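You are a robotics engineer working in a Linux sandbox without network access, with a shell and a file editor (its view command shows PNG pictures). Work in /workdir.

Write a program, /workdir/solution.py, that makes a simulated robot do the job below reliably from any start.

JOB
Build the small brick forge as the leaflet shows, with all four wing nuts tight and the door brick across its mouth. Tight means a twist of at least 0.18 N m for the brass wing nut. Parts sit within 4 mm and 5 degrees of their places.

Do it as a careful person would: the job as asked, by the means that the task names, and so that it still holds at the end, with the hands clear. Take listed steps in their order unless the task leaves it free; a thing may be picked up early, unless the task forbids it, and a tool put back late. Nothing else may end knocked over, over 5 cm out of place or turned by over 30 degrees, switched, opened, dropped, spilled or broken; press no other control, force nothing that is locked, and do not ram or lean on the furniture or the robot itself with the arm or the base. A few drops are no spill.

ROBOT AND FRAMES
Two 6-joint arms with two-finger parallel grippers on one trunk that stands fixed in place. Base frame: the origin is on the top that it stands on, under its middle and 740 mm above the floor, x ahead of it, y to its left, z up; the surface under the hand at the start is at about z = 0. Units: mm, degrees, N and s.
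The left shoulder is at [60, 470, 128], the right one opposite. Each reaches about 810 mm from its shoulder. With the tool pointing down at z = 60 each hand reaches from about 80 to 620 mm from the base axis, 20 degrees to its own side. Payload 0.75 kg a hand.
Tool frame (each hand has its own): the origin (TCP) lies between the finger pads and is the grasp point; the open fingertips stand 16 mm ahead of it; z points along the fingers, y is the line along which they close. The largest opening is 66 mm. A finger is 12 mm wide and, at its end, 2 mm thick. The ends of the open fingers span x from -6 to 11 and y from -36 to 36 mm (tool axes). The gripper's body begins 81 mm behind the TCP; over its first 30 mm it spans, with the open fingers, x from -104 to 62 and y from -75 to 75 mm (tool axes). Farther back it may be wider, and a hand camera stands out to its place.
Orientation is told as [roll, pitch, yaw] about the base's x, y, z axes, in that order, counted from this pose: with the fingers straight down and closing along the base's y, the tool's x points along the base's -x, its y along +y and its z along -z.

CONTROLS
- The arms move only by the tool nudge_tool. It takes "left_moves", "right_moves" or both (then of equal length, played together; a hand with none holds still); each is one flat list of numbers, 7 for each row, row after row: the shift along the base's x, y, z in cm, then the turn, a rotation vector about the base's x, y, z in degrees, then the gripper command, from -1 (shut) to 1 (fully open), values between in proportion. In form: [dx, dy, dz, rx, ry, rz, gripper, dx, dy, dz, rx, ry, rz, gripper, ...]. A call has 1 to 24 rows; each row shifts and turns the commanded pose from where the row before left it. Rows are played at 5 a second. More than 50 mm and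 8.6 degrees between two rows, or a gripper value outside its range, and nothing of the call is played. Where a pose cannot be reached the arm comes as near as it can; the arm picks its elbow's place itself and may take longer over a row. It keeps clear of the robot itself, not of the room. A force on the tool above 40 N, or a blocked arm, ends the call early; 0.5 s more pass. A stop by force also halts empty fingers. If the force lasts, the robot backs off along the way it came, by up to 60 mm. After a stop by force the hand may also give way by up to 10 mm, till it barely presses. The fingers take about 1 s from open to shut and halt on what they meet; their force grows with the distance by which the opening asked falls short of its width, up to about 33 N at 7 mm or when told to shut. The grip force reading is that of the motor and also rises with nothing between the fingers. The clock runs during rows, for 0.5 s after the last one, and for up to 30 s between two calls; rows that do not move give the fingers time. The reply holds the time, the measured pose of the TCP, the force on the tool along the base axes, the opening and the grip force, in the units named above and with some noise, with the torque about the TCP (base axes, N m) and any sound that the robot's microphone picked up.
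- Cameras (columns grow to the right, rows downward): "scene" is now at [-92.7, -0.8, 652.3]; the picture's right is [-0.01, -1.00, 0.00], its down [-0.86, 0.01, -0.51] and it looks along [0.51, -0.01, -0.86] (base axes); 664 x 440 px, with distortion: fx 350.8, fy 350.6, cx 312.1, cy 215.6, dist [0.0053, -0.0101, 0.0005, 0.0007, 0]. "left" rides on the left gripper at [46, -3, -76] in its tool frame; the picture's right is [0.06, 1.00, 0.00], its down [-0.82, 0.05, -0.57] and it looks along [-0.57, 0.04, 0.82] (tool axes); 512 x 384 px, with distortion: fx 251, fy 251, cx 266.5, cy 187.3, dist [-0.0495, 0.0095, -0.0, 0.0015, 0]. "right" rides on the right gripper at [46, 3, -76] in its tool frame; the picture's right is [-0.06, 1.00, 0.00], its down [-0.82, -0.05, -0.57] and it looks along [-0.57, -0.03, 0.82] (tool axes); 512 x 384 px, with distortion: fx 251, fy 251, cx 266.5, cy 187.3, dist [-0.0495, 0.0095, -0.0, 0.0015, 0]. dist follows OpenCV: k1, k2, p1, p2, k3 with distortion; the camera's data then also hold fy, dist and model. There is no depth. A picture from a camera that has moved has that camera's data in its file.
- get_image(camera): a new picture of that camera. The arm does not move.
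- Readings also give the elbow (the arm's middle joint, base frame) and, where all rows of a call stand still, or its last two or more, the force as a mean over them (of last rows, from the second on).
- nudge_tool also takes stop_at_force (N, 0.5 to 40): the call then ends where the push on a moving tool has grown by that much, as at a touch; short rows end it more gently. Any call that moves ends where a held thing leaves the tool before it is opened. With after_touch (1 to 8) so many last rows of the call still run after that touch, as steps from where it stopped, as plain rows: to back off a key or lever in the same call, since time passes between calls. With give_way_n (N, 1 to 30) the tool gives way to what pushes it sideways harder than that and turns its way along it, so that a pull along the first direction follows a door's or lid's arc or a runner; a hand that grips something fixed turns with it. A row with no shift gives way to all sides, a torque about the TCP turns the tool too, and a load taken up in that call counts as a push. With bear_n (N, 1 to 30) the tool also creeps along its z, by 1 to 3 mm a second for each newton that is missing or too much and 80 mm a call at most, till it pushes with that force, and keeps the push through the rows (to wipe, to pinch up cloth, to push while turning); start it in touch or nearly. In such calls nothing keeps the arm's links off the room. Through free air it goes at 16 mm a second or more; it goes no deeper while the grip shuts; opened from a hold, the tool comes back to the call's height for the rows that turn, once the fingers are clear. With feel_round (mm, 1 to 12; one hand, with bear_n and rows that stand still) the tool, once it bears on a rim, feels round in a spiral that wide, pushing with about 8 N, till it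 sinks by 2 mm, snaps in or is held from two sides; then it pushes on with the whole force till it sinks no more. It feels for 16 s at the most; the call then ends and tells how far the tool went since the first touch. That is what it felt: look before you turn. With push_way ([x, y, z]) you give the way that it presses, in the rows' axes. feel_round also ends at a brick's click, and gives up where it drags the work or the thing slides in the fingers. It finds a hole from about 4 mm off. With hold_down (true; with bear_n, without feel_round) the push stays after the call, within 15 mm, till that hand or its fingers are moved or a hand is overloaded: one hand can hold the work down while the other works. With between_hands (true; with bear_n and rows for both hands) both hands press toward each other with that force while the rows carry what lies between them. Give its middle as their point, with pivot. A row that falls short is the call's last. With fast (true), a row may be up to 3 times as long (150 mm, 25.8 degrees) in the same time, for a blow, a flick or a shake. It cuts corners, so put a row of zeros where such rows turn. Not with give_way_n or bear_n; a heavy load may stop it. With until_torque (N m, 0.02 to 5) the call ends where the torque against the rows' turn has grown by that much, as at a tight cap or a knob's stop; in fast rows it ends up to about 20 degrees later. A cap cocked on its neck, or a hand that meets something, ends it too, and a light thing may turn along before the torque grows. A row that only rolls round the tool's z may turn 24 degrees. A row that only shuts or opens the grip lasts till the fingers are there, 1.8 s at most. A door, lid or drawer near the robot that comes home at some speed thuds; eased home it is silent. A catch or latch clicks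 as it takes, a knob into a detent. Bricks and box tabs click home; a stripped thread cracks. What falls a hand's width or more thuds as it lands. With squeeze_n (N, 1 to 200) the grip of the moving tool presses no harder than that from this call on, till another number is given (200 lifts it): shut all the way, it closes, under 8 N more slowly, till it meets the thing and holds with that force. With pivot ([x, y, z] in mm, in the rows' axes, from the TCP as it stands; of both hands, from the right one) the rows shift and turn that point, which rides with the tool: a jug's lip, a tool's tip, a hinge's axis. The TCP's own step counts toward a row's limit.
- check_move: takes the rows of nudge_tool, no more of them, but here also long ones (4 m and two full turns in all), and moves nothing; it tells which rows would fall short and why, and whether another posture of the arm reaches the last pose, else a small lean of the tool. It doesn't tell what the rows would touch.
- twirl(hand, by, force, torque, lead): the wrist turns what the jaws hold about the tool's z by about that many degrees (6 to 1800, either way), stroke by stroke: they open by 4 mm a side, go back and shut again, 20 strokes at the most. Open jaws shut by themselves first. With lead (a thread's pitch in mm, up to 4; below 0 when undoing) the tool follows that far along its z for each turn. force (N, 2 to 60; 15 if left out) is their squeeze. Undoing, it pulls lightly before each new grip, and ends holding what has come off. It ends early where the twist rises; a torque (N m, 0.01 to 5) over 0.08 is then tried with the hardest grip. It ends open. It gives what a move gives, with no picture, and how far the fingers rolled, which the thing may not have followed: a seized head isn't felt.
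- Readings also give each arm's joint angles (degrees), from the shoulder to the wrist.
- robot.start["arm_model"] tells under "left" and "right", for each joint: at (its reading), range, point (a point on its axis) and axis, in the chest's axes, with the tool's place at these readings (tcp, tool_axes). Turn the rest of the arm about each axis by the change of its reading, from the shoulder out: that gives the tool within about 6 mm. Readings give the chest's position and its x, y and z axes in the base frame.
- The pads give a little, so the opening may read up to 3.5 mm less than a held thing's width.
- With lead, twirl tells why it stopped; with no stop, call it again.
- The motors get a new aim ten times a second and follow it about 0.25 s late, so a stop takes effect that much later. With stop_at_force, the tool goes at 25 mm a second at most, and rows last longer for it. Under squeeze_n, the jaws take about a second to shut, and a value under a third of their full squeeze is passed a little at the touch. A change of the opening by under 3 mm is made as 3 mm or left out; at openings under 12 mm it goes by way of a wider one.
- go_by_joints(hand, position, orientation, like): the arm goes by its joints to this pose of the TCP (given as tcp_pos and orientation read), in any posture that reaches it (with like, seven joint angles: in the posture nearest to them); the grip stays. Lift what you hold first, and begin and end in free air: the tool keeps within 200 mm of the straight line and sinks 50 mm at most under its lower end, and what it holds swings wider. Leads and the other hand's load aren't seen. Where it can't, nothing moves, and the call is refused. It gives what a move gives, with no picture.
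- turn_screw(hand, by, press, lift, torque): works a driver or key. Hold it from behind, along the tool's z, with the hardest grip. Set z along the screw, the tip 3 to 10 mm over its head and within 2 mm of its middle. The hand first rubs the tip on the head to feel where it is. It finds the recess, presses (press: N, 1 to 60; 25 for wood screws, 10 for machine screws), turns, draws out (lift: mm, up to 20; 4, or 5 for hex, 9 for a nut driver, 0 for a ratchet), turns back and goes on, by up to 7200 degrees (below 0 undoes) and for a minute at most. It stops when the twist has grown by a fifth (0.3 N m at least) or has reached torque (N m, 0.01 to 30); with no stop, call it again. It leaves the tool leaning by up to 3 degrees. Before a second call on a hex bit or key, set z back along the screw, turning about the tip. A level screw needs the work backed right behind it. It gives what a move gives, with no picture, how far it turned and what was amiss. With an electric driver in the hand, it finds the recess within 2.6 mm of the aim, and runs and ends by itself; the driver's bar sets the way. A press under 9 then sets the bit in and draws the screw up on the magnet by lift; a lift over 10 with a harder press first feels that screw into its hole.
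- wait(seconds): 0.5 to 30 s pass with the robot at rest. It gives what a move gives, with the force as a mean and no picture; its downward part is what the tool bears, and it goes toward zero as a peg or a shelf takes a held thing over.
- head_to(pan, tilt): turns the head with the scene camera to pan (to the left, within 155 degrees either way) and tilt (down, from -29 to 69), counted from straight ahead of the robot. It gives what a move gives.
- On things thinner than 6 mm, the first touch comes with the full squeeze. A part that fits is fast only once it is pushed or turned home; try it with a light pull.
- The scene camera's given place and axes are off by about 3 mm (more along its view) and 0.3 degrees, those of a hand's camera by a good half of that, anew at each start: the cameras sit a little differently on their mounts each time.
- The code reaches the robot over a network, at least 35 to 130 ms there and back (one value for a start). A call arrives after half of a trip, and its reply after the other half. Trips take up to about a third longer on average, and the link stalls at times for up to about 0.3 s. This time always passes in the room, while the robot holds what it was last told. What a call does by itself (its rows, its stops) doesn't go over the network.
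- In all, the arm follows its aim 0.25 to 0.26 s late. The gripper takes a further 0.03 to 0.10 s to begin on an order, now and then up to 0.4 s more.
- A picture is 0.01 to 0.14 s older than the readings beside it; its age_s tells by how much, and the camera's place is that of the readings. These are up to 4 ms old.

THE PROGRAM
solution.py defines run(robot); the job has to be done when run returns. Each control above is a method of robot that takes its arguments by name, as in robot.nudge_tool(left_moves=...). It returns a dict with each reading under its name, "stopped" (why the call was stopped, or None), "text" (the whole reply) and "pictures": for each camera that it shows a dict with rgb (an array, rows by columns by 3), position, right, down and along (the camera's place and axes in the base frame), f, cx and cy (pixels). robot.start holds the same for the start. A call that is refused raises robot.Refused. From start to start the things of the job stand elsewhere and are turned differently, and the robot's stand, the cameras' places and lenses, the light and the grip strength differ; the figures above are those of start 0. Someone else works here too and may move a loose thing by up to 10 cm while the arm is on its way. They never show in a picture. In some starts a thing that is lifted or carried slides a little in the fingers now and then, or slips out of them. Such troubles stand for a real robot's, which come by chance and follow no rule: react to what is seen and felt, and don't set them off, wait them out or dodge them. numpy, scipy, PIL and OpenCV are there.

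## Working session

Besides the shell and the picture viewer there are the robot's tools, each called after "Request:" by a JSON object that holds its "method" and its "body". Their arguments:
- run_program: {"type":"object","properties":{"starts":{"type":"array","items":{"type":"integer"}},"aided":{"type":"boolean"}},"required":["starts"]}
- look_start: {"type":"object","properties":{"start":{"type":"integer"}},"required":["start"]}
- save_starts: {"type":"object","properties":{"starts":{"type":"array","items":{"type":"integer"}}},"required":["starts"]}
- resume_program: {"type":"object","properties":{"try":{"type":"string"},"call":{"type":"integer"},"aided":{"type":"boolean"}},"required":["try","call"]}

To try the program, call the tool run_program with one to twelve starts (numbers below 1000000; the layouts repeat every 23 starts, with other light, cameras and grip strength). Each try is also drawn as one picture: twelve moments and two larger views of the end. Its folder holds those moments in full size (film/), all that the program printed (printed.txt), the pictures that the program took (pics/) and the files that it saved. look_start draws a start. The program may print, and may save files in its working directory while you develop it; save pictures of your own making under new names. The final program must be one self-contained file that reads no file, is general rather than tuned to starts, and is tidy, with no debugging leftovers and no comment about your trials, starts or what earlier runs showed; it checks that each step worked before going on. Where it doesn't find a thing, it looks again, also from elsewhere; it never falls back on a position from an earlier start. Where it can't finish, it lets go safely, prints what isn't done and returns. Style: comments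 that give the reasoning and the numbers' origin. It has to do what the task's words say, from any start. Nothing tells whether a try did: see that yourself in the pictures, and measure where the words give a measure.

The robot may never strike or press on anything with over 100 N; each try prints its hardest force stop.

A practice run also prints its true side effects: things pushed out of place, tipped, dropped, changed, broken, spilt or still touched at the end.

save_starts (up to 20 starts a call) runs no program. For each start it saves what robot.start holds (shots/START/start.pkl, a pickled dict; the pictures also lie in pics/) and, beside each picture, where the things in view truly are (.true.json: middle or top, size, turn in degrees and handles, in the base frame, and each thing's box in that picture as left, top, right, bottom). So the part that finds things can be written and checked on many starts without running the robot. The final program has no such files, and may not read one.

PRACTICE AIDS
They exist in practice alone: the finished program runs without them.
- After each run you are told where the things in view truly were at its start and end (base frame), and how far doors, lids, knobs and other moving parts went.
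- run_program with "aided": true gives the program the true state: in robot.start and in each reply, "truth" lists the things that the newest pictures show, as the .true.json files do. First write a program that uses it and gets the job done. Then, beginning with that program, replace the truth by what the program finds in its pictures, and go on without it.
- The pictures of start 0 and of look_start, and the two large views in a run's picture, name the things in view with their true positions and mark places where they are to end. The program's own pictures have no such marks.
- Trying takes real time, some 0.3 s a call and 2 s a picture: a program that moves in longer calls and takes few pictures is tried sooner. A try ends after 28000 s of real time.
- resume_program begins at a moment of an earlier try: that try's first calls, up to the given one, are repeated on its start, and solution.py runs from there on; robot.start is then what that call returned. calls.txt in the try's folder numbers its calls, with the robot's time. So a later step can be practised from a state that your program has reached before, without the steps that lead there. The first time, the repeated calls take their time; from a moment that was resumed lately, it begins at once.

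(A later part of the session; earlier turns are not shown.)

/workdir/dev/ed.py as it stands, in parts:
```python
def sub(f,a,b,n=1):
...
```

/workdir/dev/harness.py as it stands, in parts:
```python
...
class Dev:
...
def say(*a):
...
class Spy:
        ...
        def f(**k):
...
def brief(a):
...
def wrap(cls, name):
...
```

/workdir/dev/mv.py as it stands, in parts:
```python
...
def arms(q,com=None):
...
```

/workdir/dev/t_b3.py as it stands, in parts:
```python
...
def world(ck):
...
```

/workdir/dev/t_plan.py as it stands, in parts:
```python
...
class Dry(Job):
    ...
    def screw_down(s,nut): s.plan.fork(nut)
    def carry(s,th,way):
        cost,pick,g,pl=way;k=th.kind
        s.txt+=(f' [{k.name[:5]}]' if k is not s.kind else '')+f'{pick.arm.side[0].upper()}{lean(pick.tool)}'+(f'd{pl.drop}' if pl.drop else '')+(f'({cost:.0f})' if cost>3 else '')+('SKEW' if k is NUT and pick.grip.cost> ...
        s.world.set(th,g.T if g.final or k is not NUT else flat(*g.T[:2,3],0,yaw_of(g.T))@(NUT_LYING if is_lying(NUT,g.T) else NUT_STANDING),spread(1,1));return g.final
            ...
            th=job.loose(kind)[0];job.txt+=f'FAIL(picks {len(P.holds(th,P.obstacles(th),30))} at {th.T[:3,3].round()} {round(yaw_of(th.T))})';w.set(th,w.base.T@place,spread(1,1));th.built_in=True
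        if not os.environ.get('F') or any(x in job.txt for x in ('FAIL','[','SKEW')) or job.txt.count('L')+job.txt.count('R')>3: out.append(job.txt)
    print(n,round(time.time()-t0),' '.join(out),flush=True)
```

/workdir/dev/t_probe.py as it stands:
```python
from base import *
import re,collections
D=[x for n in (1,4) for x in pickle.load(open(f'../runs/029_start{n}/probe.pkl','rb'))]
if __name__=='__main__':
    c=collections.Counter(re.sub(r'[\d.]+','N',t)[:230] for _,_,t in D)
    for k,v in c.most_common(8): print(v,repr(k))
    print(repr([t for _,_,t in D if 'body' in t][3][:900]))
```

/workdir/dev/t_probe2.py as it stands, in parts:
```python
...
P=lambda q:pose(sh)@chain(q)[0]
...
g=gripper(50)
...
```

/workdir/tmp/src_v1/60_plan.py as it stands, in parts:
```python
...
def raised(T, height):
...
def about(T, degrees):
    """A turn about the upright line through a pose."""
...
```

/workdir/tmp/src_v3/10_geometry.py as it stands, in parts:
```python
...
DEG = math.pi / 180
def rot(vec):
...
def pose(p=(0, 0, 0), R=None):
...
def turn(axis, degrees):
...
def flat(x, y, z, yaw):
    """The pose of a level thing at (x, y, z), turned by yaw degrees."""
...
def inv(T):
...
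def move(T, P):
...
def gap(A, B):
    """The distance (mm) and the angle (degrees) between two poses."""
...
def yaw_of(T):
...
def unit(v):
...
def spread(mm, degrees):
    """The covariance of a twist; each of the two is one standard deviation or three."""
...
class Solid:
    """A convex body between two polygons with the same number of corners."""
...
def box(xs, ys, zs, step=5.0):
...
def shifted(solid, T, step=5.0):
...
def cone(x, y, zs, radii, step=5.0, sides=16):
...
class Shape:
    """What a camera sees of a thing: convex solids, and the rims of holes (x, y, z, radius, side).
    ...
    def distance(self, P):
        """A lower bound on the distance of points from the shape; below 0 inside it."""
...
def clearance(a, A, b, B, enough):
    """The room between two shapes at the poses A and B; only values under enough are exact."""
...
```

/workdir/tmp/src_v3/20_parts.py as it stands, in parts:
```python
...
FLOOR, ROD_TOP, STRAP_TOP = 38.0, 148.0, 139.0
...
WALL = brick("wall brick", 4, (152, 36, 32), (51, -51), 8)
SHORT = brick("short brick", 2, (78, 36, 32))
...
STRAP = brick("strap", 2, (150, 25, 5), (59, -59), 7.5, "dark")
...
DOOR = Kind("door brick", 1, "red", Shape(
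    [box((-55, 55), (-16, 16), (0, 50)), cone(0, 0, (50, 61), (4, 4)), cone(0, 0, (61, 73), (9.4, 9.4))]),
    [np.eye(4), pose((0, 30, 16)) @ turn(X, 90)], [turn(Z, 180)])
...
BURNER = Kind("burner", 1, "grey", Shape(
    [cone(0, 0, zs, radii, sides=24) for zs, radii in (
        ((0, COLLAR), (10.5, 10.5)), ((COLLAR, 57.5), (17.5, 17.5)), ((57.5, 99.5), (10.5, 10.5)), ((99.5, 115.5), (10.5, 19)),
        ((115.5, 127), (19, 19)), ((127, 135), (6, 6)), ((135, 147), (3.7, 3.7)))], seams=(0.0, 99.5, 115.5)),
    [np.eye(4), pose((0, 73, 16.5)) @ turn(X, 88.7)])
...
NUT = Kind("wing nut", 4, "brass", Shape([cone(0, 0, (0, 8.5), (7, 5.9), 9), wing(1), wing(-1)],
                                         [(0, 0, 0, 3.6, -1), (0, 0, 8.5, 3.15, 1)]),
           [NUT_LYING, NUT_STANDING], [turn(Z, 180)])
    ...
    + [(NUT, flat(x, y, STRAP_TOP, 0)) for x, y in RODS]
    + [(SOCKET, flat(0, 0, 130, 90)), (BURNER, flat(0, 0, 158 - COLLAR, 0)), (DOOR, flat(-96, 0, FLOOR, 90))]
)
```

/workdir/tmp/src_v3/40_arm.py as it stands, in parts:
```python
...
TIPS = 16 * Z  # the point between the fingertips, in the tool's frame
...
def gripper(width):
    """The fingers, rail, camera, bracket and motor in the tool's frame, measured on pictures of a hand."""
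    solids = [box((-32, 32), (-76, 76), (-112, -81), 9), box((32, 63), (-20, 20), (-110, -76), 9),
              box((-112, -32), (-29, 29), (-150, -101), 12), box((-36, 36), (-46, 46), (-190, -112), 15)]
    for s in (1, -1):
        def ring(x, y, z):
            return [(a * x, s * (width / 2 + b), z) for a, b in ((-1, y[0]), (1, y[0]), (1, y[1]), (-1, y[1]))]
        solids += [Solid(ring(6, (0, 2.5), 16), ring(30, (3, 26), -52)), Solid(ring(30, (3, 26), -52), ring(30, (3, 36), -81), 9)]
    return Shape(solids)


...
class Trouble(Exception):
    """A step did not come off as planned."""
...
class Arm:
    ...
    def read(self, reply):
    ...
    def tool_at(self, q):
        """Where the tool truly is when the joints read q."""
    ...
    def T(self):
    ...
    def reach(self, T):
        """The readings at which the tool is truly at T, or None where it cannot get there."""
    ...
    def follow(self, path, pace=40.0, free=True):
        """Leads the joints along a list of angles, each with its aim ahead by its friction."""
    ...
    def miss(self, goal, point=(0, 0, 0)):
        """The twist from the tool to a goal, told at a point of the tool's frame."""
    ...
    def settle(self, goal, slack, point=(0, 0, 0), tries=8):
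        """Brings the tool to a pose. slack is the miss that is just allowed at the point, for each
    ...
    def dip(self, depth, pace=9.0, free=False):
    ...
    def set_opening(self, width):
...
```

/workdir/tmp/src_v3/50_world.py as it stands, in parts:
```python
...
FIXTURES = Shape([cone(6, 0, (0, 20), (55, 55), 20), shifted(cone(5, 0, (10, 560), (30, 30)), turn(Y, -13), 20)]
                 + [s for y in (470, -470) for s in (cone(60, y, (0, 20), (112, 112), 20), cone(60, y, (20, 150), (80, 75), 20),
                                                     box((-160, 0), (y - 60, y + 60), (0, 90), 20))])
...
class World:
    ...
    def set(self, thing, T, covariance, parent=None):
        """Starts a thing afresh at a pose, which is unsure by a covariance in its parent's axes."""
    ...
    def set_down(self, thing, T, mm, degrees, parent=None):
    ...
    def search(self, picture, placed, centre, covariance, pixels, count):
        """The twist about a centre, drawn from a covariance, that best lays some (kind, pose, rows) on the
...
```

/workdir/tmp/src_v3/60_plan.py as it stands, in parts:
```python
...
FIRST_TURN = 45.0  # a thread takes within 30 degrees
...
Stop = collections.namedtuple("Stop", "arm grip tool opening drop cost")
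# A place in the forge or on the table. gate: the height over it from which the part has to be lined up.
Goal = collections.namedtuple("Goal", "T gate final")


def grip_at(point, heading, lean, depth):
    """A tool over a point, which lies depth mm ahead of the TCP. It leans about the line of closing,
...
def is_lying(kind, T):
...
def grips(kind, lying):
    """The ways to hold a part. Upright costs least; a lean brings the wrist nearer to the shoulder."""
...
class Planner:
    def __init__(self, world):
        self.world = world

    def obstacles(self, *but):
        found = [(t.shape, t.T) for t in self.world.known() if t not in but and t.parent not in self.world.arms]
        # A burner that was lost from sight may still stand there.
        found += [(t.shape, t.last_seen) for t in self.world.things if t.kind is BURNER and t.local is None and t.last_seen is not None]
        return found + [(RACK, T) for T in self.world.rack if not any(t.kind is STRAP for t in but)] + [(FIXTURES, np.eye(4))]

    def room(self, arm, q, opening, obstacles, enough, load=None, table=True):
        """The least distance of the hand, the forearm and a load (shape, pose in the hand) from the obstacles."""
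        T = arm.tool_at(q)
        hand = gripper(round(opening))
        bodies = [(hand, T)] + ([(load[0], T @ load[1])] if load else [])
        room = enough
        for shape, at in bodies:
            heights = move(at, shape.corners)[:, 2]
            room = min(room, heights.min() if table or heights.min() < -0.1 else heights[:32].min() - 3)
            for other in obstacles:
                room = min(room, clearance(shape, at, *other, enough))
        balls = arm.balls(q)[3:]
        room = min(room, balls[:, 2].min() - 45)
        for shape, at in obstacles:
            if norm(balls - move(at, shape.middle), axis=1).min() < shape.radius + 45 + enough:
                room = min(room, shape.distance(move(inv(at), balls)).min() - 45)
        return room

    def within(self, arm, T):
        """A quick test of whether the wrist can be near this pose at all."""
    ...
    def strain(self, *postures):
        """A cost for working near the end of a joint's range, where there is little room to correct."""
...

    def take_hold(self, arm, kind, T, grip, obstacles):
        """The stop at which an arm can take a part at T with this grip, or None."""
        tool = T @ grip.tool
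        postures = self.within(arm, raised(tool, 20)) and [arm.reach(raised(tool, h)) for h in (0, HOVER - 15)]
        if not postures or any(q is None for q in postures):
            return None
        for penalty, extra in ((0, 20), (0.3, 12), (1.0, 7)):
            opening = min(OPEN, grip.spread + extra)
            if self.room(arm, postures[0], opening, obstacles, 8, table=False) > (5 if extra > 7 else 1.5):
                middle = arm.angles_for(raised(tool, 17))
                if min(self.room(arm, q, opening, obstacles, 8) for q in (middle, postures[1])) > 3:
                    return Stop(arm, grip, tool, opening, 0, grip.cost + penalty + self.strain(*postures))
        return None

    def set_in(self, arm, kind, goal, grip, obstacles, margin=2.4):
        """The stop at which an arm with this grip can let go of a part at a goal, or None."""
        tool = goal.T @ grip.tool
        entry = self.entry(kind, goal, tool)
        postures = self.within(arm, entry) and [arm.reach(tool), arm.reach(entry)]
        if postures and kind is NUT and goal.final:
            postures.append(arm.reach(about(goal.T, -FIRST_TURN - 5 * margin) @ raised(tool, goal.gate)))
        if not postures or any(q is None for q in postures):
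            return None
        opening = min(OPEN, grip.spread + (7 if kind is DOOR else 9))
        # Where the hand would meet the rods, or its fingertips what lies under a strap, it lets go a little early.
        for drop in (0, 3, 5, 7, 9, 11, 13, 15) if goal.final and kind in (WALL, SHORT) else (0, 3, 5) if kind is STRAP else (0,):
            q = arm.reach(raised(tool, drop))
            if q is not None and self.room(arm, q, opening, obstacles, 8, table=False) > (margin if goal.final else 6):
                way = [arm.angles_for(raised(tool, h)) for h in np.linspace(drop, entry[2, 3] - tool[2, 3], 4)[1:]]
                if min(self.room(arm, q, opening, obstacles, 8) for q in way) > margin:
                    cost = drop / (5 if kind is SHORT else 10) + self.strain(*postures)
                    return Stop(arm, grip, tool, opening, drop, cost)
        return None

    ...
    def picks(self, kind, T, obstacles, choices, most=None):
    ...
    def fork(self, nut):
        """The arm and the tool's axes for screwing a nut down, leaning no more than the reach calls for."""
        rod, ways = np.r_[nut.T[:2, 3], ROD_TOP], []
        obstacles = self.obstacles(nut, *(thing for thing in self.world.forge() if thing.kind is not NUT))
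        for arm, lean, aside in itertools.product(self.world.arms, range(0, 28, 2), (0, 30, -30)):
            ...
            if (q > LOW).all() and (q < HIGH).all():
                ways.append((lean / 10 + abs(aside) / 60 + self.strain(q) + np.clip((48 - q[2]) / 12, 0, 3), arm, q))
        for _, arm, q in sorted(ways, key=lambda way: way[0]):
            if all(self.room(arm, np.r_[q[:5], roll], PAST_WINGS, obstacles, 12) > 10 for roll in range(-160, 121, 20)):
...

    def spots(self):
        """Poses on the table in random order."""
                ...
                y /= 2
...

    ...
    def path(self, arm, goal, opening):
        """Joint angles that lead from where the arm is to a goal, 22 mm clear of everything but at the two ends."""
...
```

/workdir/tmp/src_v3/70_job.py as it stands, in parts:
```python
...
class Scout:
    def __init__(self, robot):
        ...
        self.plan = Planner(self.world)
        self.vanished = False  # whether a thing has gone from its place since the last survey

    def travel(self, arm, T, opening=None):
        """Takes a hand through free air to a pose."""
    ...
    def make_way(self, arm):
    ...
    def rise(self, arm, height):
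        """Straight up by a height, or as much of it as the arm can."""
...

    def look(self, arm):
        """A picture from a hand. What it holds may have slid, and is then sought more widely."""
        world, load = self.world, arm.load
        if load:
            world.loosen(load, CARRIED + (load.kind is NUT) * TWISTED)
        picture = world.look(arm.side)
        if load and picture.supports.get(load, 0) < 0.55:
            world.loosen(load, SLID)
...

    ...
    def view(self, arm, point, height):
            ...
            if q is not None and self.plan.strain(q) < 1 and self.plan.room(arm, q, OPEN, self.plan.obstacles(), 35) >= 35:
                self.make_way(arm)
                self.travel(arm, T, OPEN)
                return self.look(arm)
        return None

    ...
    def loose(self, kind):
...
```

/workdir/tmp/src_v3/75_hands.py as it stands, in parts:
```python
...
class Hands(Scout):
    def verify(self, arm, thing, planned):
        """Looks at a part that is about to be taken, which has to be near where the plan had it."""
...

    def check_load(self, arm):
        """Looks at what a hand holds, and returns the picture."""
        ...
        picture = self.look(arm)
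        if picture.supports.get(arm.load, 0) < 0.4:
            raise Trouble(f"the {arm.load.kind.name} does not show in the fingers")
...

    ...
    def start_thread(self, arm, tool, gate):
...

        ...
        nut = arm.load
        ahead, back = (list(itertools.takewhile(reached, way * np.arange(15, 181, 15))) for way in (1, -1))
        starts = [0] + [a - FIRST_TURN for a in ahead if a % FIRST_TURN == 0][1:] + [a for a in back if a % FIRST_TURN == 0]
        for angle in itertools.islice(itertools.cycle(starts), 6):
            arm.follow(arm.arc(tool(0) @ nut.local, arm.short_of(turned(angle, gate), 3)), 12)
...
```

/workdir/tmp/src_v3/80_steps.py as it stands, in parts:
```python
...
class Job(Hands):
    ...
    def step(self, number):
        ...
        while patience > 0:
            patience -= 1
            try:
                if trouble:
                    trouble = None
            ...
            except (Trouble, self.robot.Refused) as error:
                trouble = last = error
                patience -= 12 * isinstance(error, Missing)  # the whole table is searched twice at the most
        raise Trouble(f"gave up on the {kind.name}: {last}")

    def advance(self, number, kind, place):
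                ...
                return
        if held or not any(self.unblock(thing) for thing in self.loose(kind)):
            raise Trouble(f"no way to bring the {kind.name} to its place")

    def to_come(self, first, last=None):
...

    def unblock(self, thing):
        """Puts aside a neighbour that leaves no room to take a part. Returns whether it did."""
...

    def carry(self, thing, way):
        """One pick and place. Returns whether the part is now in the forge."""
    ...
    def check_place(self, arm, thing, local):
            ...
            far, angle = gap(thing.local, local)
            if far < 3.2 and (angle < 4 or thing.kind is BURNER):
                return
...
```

View /workdir/tmp/a.png

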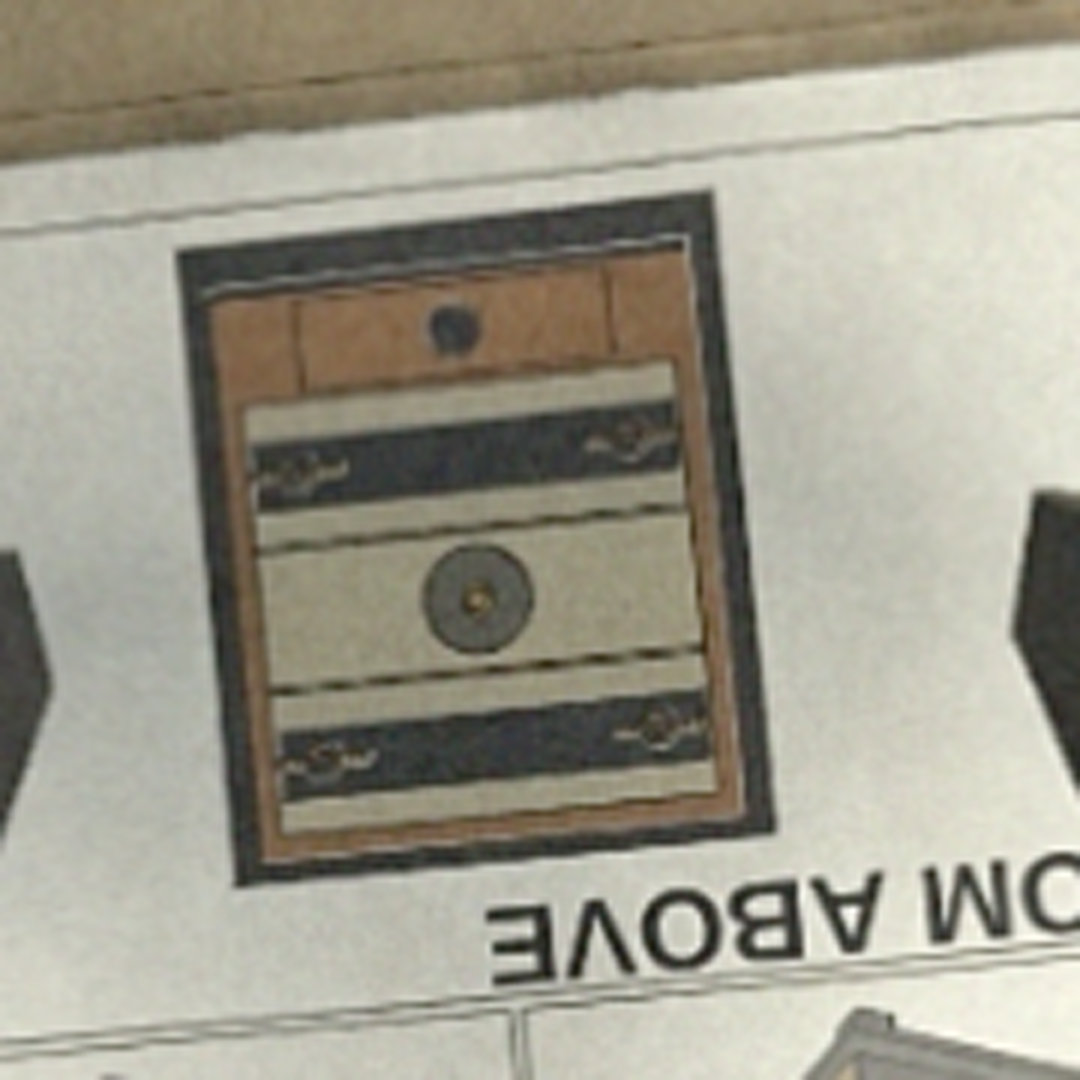

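```bash
cd /workdir; cat > dev/ov.py <<'P'
#!/usr/bin/env python3
"""ov.py RUN n n n ... -> tmp/a.png"""
import sys,cv2,numpy as np,glob
run=sys.argv[1];ims=[]
for n in sys.argv[2:]:
    tag='d' if n.endswith('d') else '';f=f'/workdir/runs/{run}/ov/{int(n.rstrip("d")):04d}{tag}.jpg';im=cv2.imread(f)
    im=cv2.resize(im,(640,480),interpolation=cv2.INTER_AREA) if len(sys.argv)>4 else cv2.resize(im,(768,576));cv2.putText(im,n,(4,16),0,0.6,(0,255,255));ims.append(im)
c=3 if len(ims) not in (2,4) else 2
if len(ims)==1: c=1
while len(ims)%c: ims.append(ims[0]*0)
cv2.imwrite('/workdir/tmp/a.png',np.vstack([np.hstack(ims[i:i+c]) for i in range(0,len(ims),c)]))
P
python3 dev/ov.py 028_start6 972 979 983 985 991 995
```

```text
(no output)
```

View /workdir/tmp/a.png

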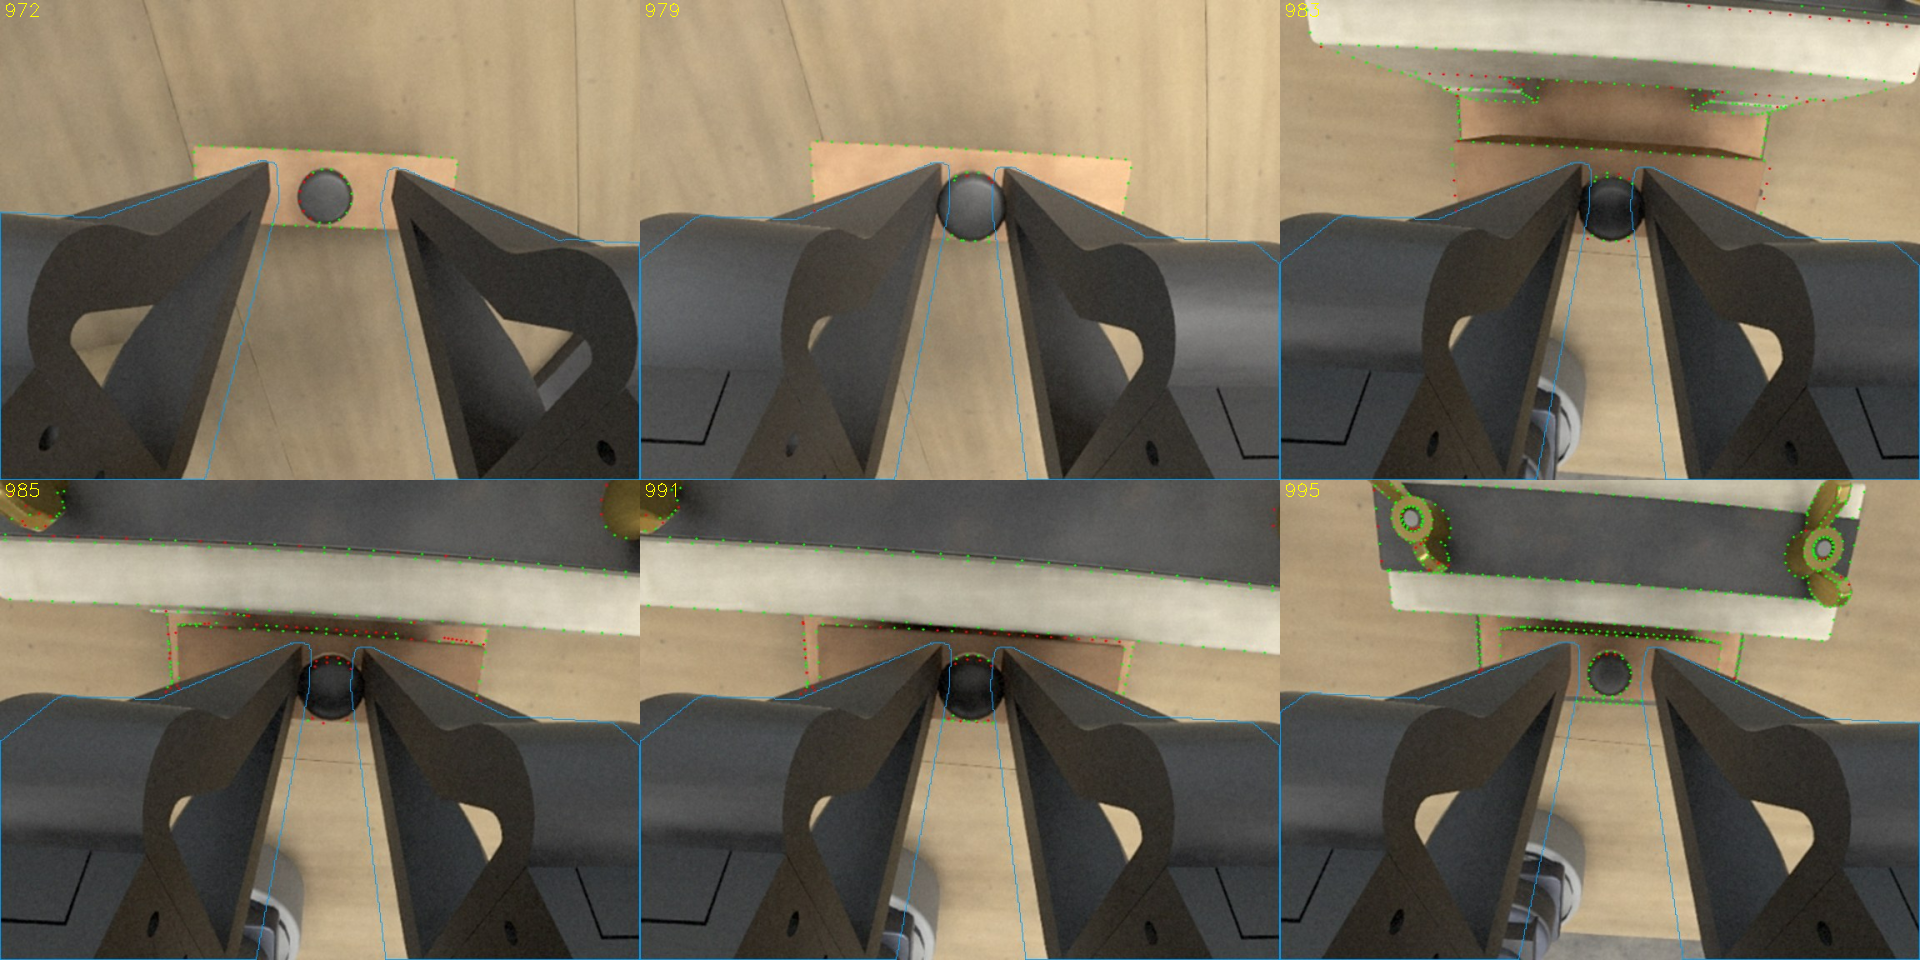

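```bash
cd /workdir; cat dev/ed.py; for d in runs/028_*; do python3 - $d <<'P'
import sys,re
for l in open(sys.argv[1]+'/notes.txt'):
    m=re.search(r'\[(\d+) .*pick wing nut@\[.*8\.3 *\]/(-?\d+) Stop\((\w+) <.*y(-?\d+) t(\d+)',l)
    if m:
        d=(int(m[4])-int(m[2]))%180-90
        if abs(d)>4: print(sys.argv[1],m[1],'skew',d,m[5])
P
done | uniq | head; python3 dev/n.py 028_start6 160 172 1 170 | grep -E "pick|follow|!!"
```

```text
def sub(f,a,b,n=1):
    s=open('/workdir/src/'+f).read(); assert s.count(a)>=1,(f,a); assert n==0 or s.count(a)==n,(f,a,s.count(a)); open('/workdir/src/'+f,'w').write(s.replace(a,b))
runs/028_start1 516 skew 12 142
runs/028_start8 627 skew 12 142
runs/028_start8 633 skew 12 142
runs/028_start8 639 skew 12 142
runs/028_start8 645 skew 12 142
runs/028_start8 651 skew 12 142
runs/028_start8 657 skew 12 142
runs/028_start8 663 skew 12 142
runs/028_start8 669 skew 12 142
runs/028_start8 675 skew 12 142
160 follow 1 42 lag [3.1 3.7 -1.2] at [226.9 536.3 271.2] q3 113 F [5.7, 0.5, 4.2] w 45.2
162 follow 6 42 lag [0.2 -0. 1.3] at [156.6 100.3 72.7] q3 34 F [3.3, 19.1, 1.5] w 56.2
164 follow 2 14 lag [0.7 1.4 3.9] at [156.4 98.7 50.1] q3 40 F [4.0, 22.6, -0.3] w 56.2
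165 follow 3 10 contact lag [-0.8 -1.1 -0.9] at [157.8 101.2 26.9] q3 40 F [0.0, -2.1, 2.8] w 56.2
172 !! nudge_tool stopped in row 5 (right hand): the held thing left the tool ['stopped in row 5 (right hand): the held thing left the tool']
```

```bash
cd /workdir; python3 dev/n.py 028_start1 516 545 1 190 | grep -E "pick|place|opening|look right|TROU|found|route"; echo; python3 dev/n.py 028_start8 675 700 1 190 | grep -E "pick|place|opening|look right|TROU|found|route"; echo;  python3 dev/n.py 028_start6 165 172 1 190
```

```text
516 route [8.923254999967133,Stop(right <[370.9 -428.6 16.6] y-20 t142> o40 d0),Goal(<[458.5 -384.1 3.2] y-131 t20> False),Stop(right <[464.3 -391.1 21. ] y-26 t125> o42 d0)] cpu 1.8
516 pick wing nut@[387. -436.8 8.3]/-122 Stop(right <[370.9 -428.6 16.6] y-20 t142> o40 d0)
518 look right corr [0.2 -0.2 0.2] 0.1 burner:1.00 wing n:0.94(2.2,0.4)
520 look right corr [-0. 0. 0.2] 0.0 wing n:0.92(0.8,0.9)
524 opening (24.5,) 29.2 32.0
526 look right corr [0.2 -0.2 -0.1] 0.0 burner:0.93 wing n*:0.62(3.5,2.5)
526 place Goal(<[458.5 -384.1 3.2] y-131 t20> False) Stop(right <[464.3 -391.1 21. ] y-26 t125> o42 d0)
531 opening (42,) 41.4 0.0
535 look right corr [0.1 -0.1 -0. ] 0.1 base:0.57 burner:0.69 door b:0.84 wall b:0.90 wall b:0.82 burner:0.88 roof b:0.92 roof b:0.85 short :0.50 short :1.00 wall b:0.69 wall b:0.69
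535 found [('wing nut@[459.3 -388.2 0. ]/-124', 0.96)]
536 route [0.0,Stop(right <[459.3 -388.2 24. ] y-34 t180> o53 d0),Goal(<[389.8 -150.3 139.1] y45 t0> True),Stop(right <[389.8 -150.3 163.1] y135 t180> o42 d0)]
536 pick wing nut@[459.3 -388.2 0. ]/-124 Stop(right <[459.3 -388.2 24. ] y-34 t180> o53 d0)
538 look right corr [-0.2 -0.7 0.1] 0.1 base:0.55 burner:0.76 wall b:1.00 wing n:0.96(0.8,0.1)
540 look right corr [0.2 0. -0.1] 0.0 burner:0.65 base:0.46 wing n:0.97
545 opening (0,) 31.8 33.0

675 route [8.960023207881568,Stop(right <[39.1 -241. 16.6] y130 t142> o53 d0),Goal(<[175.1 -92.8 3.2] y124 t20> False),Stop(right <[166.9 -96.6 21. ] y-131 t125> o42 d0)] cpu 1.0
675 pick wing nut@[29.3 -225.8 8.3]/28 Stop(right <[39.1 -241. 16.6] y130 t142> o53 d0)
677 look right corr [0. 0. -0.] 0.0 wing n:0.83
679 look right corr [-0. -0. 0.] 0.0 wing n:0.84
684 opening (24.5,) 29.6 25.4
686 look right corr [0. 0. 0.] 0.0 wing n*:0.62(2.9,2.2)
686 place Goal(<[175.1 -92.8 3.2] y124 t20> False) Stop(right <[166.9 -96.6 21. ] y-131 t125> o42 d0)
690 opening (42,) 42.2 0.0
694 look right corr [-0.2 0.1 0.6] 0.0 base:0.88
694 found [('wing nut@[173.2 -87.6 0. ]/123', 0.94)]
695 route [0.0,Stop(left <[173.2 -87.6 24. ] y33 t180> o53 d0),Goal(<[284.3 119.1 138.9] y0 t0> True),Stop(left <[284.3 119. 162.9] y-90 t180> o42 d0)]
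695 pick wing nut@[173.2 -87.6 0. ]/123 Stop(left <[173.2 -87.6 24. ] y33 t180> o53 d0)

165 follow 3 10 contact lag [-0.8 -1.1 -0.9] at [157.8 101.2 26.9] q3 40 F [0.0, -2.1, 2.8] w 56.2
170 settle [-0.7 -1. -2.9 0.4 -0.1 0.1] -> [-0.22 0.97 2.7 1.01 -0.28 -0.13] 5 calls
171 opening (0,) 35.3 29.5
172 !! nudge_tool stopped in row 5 (right hand): the held thing left the tool ['stopped in row 5 (right hand): the held thing left the tool']
172 TROUBLE the right arm was stopped: stopped in row 5 (right hand): the held thing left the tool
172 recover
```

```bash
cd /workdir; python3 - <<'P'
import sys;sys.path.insert(0,'dev')
from ed import sub
sub('20_parts.py','flat(-96, 0, FLOOR, 90)','flat(-95, 0, FLOOR, 90)')
sub('40_arm.py','''    """The fingers, rail, camera, bracket and motor in the tool's frame, measured on pictures of a hand."""
    solids = [box((-32, 32), (-76, 76), (-112, -81), 9), box((32, 63), (-20, 20), (-110, -76), 9),
              box((-112, -32), (-29, 29), (-150, -101), 12), box((-36, 36), (-46, 46), (-190, -112), 15)]
''','''    """The rail, racks, camera, bracket, motor and fingers in the tool's frame, measured on pictures of a hand."""
    bracket = [[(x, -y, front), (x, y, front), (x, y, back), (x, -y, back)]
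               for x, y, front, back in ((-32, 76, -81, -112), (-110, 29, -100, -150))]
    solids = [box((-32, 32), (-76, 76), (-112, -81), 9), box((-18, 18), (-32, 32), (-81, -72), 9),
              box((32, 63), (-20, 20), (-110, -76), 9), Solid(*bracket, 10), box((-36, 36), (-46, 46), (-190, -112), 15)]
''')
sub('60_plan.py','''BERTH = ''','''# The robot keeps its hands this far from its post and from the feet of its arms, as check_move tells.
KEEP_OUT = Shape([cone(6, 0, (0, 22), (70, 70), 20), shifted(cone(5, 0, (10, 560), (42, 42)), turn(Y, -13), 20)]
                 + [s for y in (470, -470) for s in (cone(60, y, (0, 25), (138, 138), 20), cone(60, y, (25, 180), (105, 105), 20),
                                                     box((-170, 0), (y - 80, y + 80), (0, 110), 20))])
BERTH = ''')
sub('60_plan.py','''Goal = collections.namedtuple("Goal", "T gate final")
''','''Goal = collections.namedtuple("Goal", "T gate final")
# A push with shut fingers: the hand's pose before it, the stroke, and where the part is expected to end.
Shove = collections.namedtuple("Shove", "arm tool stroke outcome")
''')
sub('60_plan.py','''        self.world = world

''','''        self.world = world
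        self.mishaps = []  # (arm, pose of its tool) where something went wrong

''')
sub('60_plan.py','[(FIXTURES, np.eye(4))]','[(KEEP_OUT, np.eye(4))]')
sub('60_plan.py','''            room = min(room, heights.min() if table or heights.min() < -0.1 else heights[:32].min() - 3)
''','''            if not table and heights.min() > -0.1:  # the fingertips may just reach it
                heights = heights[shape.corners[:, 2] < -70] - 3
            room = min(room, heights.min())
''')
sub('60_plan.py','''    def take_hold(''','''    def setback(self, arm, tool):
        """A cost for each time that something went wrong with the hand at about this pose."""
        return 2.0 * sum(other is arm and max(gap(tool, T)) < 10 for other, T in self.mishaps)

    def take_hold(''')
sub('60_plan.py','grip.cost + penalty + self.strain(*postures))','grip.cost + penalty + self.strain(*postures) + self.setback(arm, tool))')
sub('60_plan.py','''        for drop in (0, 3, 5, 7, 9, 11, 13, 15) if goal.final and kind in (WALL, SHORT) else (0, 3, 5) if kind is STRAP else (0,):
''','''        most = {WALL: 15, SHORT: 15, STRAP: 9}.get(kind, 0) if goal.final else 13
        for drop in (0, *range(3, most + 1, 2)):
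''')
sub('60_plan.py','''                    cost = drop / (5 if kind is SHORT else 10) + self.strain(*postures)
                    return Stop(arm, grip, tool, opening, drop, cost)''','''                    cost = drop / (10 if kind in (WALL, STRAP) else 5 if goal.final else 1)
                    return Stop(arm, grip, tool, opening, drop, cost + self.strain(*postures) + self.setback(arm, tool))''')
sub('60_plan.py','''                ways.append((lean / 10 + abs(aside) / 60 + self.strain(q) + np.clip((48 - q[2]) / 12, 0, 3), arm, q))
''','''                cost = lean / 10 + abs(aside) / 60 + np.clip((48 - q[2]) / 12, 0, 3)
                ways.append((cost + self.strain(q) + self.setback(arm, pose(rod)), arm, q))
''')
sub('60_plan.py','''    def spots(self):''','''    def shove(self, thing):
        """The best of many pushes that move and turn a part, which no hand can take, till one can."""
        kind, random, obstacles = thing.kind, self.world.random, self.obstacles(thing)
        shape, lying, hand = kind.shape, is_lying(kind, thing.T), gripper(0)
        skin = move(thing.T, shape.skin)
        middle = move(thing.T, kind.core.mean(0))
        choices = [(arm, grip) for grip in grips(kind, lying) for arm in self.world.arms]
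        before = [min(12, clearance(shape, thing.T, *other, 12) - 0.5) for other in obstacles]
        found = []
        for _ in range(4000):
            arm, way = self.world.arms[random.integers(2)], rot(Z * random.uniform(-math.pi, math.pi))[:, 0]
            across, length = np.cross(Z, way), random.uniform(20, 60 if kind is NUT else 90)
            line = middle + across * random.uniform(-0.8, 0.8) * ((skin - middle) @ across).max() - np.outer(np.arange(shape.radius, 0, -1), way)
            inside = shape.distance(move(inv(thing.T), line))
            first = (inside < 1).argmax()
            if inside[first] >= 1 or (kind is not NUT and inside[first - 1] - inside[first] < 0.85):
                continue  # it would miss, or slide along a face that it meets at over 30 degrees
            touch = line[first]
            lean = random.uniform(-45, 45)
            tool = grip_at(touch, random.uniform(0, 360), lean, 16)
            tool = raised(tool, max(1.5, middle[2] - 6) - move(tool, hand.corners)[:, 2].min())
            if not self.within(arm, raised(tool, 30)):
                continue
            # The leaning fingers overhang their tips, and touch that much sooner.
            back = next((b for b in range(8, 40, 4) if clearance(hand, pose(-b * way) @ tool, shape, thing.T, 6) > 5), None)
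            # A part that slides on the table turns as if its friction acted at 0.55 of its radius.
            arm_of_push = (touch - middle) * [1, 1, 0]
            angle = np.cross(arm_of_push, way)[2] * length / ((0.55 * shape.radius) ** 2 + arm_of_push @ arm_of_push) / DEG
            if back is None or abs(angle) > 50:
                continue
            tool, stroke = pose(-back * way) @ tool, way * (length + 6)
            postures = [arm.reach(pose(stroke * s + Z * h) @ tool) for s, h in ((0, 0), (0.5, 0), (1, 0), (0, 40), (1, 40))]
            if any(q is None for q in postures) or any(self.room(arm, q, 0, obstacles, 8, table=False) < 5 for q in postures):
                continue
            stages = [pose(way * length * s) @ about(pose(touch), angle * s) @ thing.T for s in (0.3, 0.6, 1)]
            if any(clearance(shape, T, *other, 12) < least for T in stages for other, least in zip(obstacles, before)):
                continue
            outcomes = [about(stages[-1], miss) @ stages[-1] for miss in np.array([-1, 0, 1]) * (30 if kind is NUT else 12)]
            cost = sum(min([8] + [stop.cost for stop in self.picks(kind, T, obstacles, choices, 2)]) for T in outcomes) / 3
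            cost += max(0, min(norm(stages[-1][:3, 3] - a.shoulder) for a in self.world.arms) - 550) / 25
            found.append((cost + length / 100 + back / 10 + self.strain(*postures) + self.setback(arm, tool), Shove(arm, tool, stroke, stages[-1])))
            if len(found) == 50:
                break
        return min(found, key=lambda pair: pair[0])[1] if found else None

    def spots(self):''')

sub('70_job.py','''        self.vanished = False  # whether''','''        self.attempt = None  # the arm that is at work, and the pose that it makes for
        self.vanished = False  # whether''')
sub('70_job.py','''        world, load = self.world, arm.load
        if load:
''','''        world, load = self.world, arm.load
        if self.blends_in(load):
            load = None
        if load:
''')
sub('70_job.py','''    def look(self, arm):''','''    def blends_in(self, load):
        """Over the base, whose colour it has, the door's edges are fainter than those of its shadow."""
        return load is not None and load.kind is DOOR and norm(load.T[:2, 3] - self.world.base.T[:2, 3]) < 150

    def look(self, arm):''')
sub('75_hands.py','''        if picture.supports.get(arm.load, 0) < 0.4:''','''        if picture.supports.get(arm.load, 0) < (0.2 if self.blends_in(arm.load) else 0.4):''')
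sub('75_hands.py','''        self.make_way(arm)
        planned = thing.T
''','''        self.make_way(arm)
        self.attempt, planned = (arm, stop.tool), thing.T
''')
sub('75_hands.py','''        self.make_way(arm)
        self.travel(arm, plan.entry''','''        self.make_way(arm)
        self.attempt = arm, stop.tool
        self.travel(arm, plan.entry''')
sub('75_hands.py','''        self.make_way(arm)
        tight = stiff = False
''','''        self.make_way(arm)
        self.attempt = arm, pose((*nut.T[:2, 3], ROD_TOP))
        tight = stiff = False
''')
sub('75_hands.py','''    def check_load(self, arm):''','''    def shove(self, thing, push):
        """Pushes a part along the table. Where it ends is left to a new look."""
        arm, planned = push.arm, thing.T
        self.make_way(arm)
        self.attempt = arm, push.tool
        self.travel(arm, raised(push.tool, 40), 0)
        self.verify(arm, thing, planned)
        tool = pose((thing.T[:3, 3] - planned[:3, 3]) * [1, 1, 0]) @ push.tool
        arm.follow(arm.line(raised(tool, 5)), 10, free=False)
        arm.settle(raised(tool, 3), (2, 2, 1, 2, 2, 2), TIPS, tries=4)
        arm.dip(-arm.miss(tool, TIPS)[2], 6)
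        self.world.set_down(thing, push.outcome, 20, 20)
        thing.sketchy = True
        arm.follow(arm.line(pose(push.stroke) @ tool), 6, free=False)
        arm.follow(arm.line(pose(-8 * unit(push.stroke) + 8 * Z) @ arm.T), 10, free=False)
        self.rise(arm, 40)

    def check_load(self, arm):''')
sub('75_hands.py','''        ahead, back = (list(itertools.takewhile(reached, way * np.arange(15, 181, 15))) for way in (1, -1))
        starts = [0] + [a - FIRST_TURN for a in ahead if a % FIRST_TURN == 0][1:] + [a for a in back if a % FIRST_TURN == 0]
''','''        # Each new try begins where the last one ended, as far round as the arm can follow.
        ahead, back = (list(itertools.takewhile(reached, way * np.arange(0, 181, 15))) for way in (1, -1))
        first = min(0, max(ahead, default=0) - FIRST_TURN)
        starts = [a for a in dict.fromkeys(ahead + back) if (a - first) % FIRST_TURN == 0 and a + FIRST_TURN in ahead + back]
''')
sub('80_steps.py','''                trouble = last = error
''','''                trouble = last = error
                self.plan.mishaps += [self.attempt] if self.attempt else []
''')
sub('80_steps.py','''            patience -= 1
            try:''','''            patience -= 1
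            self.attempt = None
            try:''')
sub('80_steps.py','''        if held or not any(self.unblock(thing) for thing in self.loose(kind)):
            raise Trouble(f"no way to bring the {kind.name} to its place")
''','''        for thing in self.loose(kind) if not held and kind is not BURNER else ():  # the burner would topple
            push = self.plan.shove(thing)
            if push:
                self.shove(thing, push)
                return
        raise Trouble(f"no way to bring the {kind.name} to its place")
''')
s=open('src/80_steps.py').read();a=s.index('    def unblock');b=s.index('    def carry');open('src/80_steps.py','w').write(s[:a]+s[b:])
sub('80_steps.py','far < 3.2 and','far < (2.6 if thing.kind is DOOR else 3.2) and')
P
python3 - <<'P'
s=open('/workdir/dev/t_plan.py').read()
s=s.replace("    def carry(s,th,way):","""    def shove(s,th,p):
        s.txt+=f' SHOVE({p.arm.side[0]}{lean(p.tool)} {th.T[:2,3].round()}/{yaw_of(th.T):.0f}->{p.outcome[:2,3].round()}/{yaw_of(p.outcome):.0f}) ';s.world.set(th,p.outcome,spread(1,1))
    def carry(s,th,way):""").replace("('FAIL','[','SKEW')","('FAIL','[')")
open('/workdir/dev/t_plan.py','w').write(s)
P
cd dev; (F=1 python3 t_plan.py 3 10 19 15 7 0 1 2 4 5 6 > ../tmp/p1.txt 2>&1 &  F=1 python3 t_plan.py 8 9 11 12 13 14 16 17 18 20 21 22 > ../tmp/p2.txt 2>&1; wait); cat ../tmp/p1.txt ../tmp/p2.txt
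```

```text
Still running in the background as job /tmp/bash_jobs.1000/482d5dad7a5f (pid 6762).
```

```bash
cd /workdir; cat >> dev/harness.py <<'P'
# fault injection: dev/FAULTS holds a dict {start number: {step: 'drop' | 'base'}}
Dev.step = None
Dev.faults = eval(open('/workdir/dev/FAULTS').read()).get(int(os.getcwd().split('start')[-1]), {})
@wrap(Job, 'step')
def _(f, job, number):
    Dev.step = number; return f(job, number)
@wrap(Job, 'travel')
def _(f, job, arm, T, *a):
    fault = Dev.faults.get(Dev.step)
    if arm.load and fault == 'drop':
        del Dev.faults[Dev.step]; rng = np.random.default_rng(Dev.calls)
        path = job.plan.path(arm, arm.reach(T), arm.width); far = norm(arm.tool_at(path[0])[:3, 3] - arm.T[:3, 3])
        arm.follow([arm.q + (path[0] - arm.q) * min(1, rng.uniform(0, 70) / max(far, 1))], 30)
        was = arm.opening; say('INJECT drop', brief(arm.load)); arm.set_opening(arm.width + 10); arm.set_opening(was)
        raise Trouble('injected drop')
    if arm.load and fault == 'base':
        del Dev.faults[Dev.step]; b = job.world.base; say('INJECT base')
        M = pose((45, -40, 0)) @ about(b.T, 9); b.local = M @ b.local; T = M @ T
    return f(job, arm, T, *a)
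P
echo '{}' > dev/FAULTS; sleep 240; cat tmp/p1.txt tmp/p2.txt
```

```text
3 82 wing :FAIL(picks 0 at [477. -86.   8.] 83)
10 88 wing : SHOVE(r40 [ 657. -250.]/26->[ 612. -269.]/-5) R38(4)L0 wing : SHOVE(r42 [ 216. -456.]/-16->[ 230. -495.]/-46) R25(8)R38(3)R0
19 57 
15 46 wing :FAIL(picks 0 at [  56. -346.    8.] 86)
7 35 wall : [wing ]R38(7)L0d13 wing :FAIL(picks 0 at [  87. -331.    8.] -135)
0 63 wing : SHOVE(r39 [ 111. -332.]/97->[ 134. -343.]/120) R38(4)R0
1 52 wall : [short]R17(7)L8(5)R0d13
2 136 door : SHOVE(l29 [518. 247.]/-102->[493. 238.]/-75)  SHOVE(l21 [493. 238.]/-75->[509. 239.]/-87)  SHOVE(l23 [509. 239.]/-87->[522. 236.]/-100)  SHOVE(l11 [522. 236.]/-100->[522. 260.]/-100)  SHOVE(l19 [522. 260.]/-100->[516. 240.]/-91)  SHOVE(l5 [516. 240.]/-91->[504. 308.]/-97)  SHOVE(l31 [504. 308.]/-97->[495. 280.]/-91)  SHOVE(l44 [495. 280.]/-91->[498. 257.]/-88)  SHOVE(l41 [498. 257.]/-88->[494. 237.]/-86)  SHOVE(l32 [494. 237.]/-86->[510. 242.]/-75)  SHOVE(l22 [510. 242.]/-75->[525. 240.]/-94)  SHOVE(l5 [525. 240.]/-94->[523. 296.]/-113)  SHOVE(l34 [523. 296.]/-113->[514. 270.]/-106)  SHOVE(l24 [514. 270.]/-106->[504. 253.]/-103)  SHOVE(l23 [504. 253.]/-103->[531. 244.]/-90)  SHOVE(l11 [531. 244.]/-90->[525. 295.]/-95)  SHOVE(l36 [525. 295.]/-95->[517. 266.]/-96)  SHOVE(l37 [517. 266.]/-96->[519. 243.]/-98)  SHOVE(l3 [519. 243.]/-98->[513. 294.]/-98)  SHOVE(l29 [513. 294.]/-98->[507. 268.]/-103)  SHOVE(l37 [507. 268.]/-103->[497. 247.]/-106)  SHOVE(l39 [497. 247.]/-106->[506. 246.]/-120)  SHOVE(l35 [506. 246.]/-120->[515. 239.]/-104)  SHOVE(l24 [515. 239.]/-104->[529. 239.]/-86) FAIL(picks 30 at [529. 239.   0.] -86)
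4 81 wing :R25(7)R38(4)R44(4)R0 wing :FAIL(picks 0 at [ 174. -523.    8.] 60)
5 59 
6 49 
8 44 
9 55 wing :R12(6)R38(4)R38(5)R8
11 53 wing :R25(7)R38(4)R38(5)L8
12 86 short: SHOVE(l22 [627. 214.]/-62->[641. 218.]/-80)  SHOVE(l40 [641. 218.]/-80->[645. 196.]/-68)  SHOVE(l30 [645. 196.]/-68->[654. 179.]/-56) FAIL(picks 0 at [654. 179.  16.] -56)
13 53 wall : [wing ]R0(7)L17(5)L0d13
14 56 
16 64 
17 51 
18 68 wall : [wing ]R12(7)L12(6)R8d13
20 55 
21 45 
22 75 short: SHOVE(l36 [209. 405.]/83->[193. 336.]/80) L0R0
```

```bash
cd /workdir/dev; cat > t_probe5.py <<'P'
from t_probe2 import *
F=[]
for post,qs,t in D:
    m=re.search(r"\(row (\d+):",t);n=int(m[1])-1 if m else len(qs)
    F+=[(post,q) for q in qs[max(4,n-4):n]]
print(len(F))
rng=np.random.default_rng(0)
def fill(sol,n):
    w=rng.dirichlet(np.ones(8)*.25,n);return np.vstack([w@sol.corners,[e[0] for e in sol.edges]])
cols=[(0,0,255),(0,0,255),(255,0,0),(0,160,255),(0,0,0)]+[(0,160,0)]*4
rows=[]
for post in (False,True):
    c=np.array([6,0,0]) if post else np.array([60,-470,0]);zs=[(0,20),(20,50),(50,80),(80,105),(105,130),(130,170)];ims=[np.full((320,320,3),255,np.uint8) for _ in zs]
    for k in (3,4,2,0,5,6,7,8):
        sk=fill(g.solids[k],150);pts=np.vstack([move(P(q),sk) for p,q in F if p==post])-c
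        for im,(a,b) in zip(ims,zs):
            s=pts[(pts[:,2]>a)&(pts[:,2]<=b)];u=(160-s[:,1]).astype(int);v=(160-s[:,0]).astype(int);ok=(u>=0)&(u<320)&(v>=0)&(v<320);im[v[ok],u[ok]]=cols[k]
    for im in ims:
        for r in (50,100): cv2.circle(im,(160,160),r,(200,0,200))
    rows.append(np.hstack(ims))
cv2.imwrite('../tmp/a.png',np.vstack(rows))
P
python3 t_probe5.py; python3 n.py 028_start4 0 900 1 200 | grep -E "pick wing nut@\[1[78]" | head -3
```

```text
552 161
3317
```

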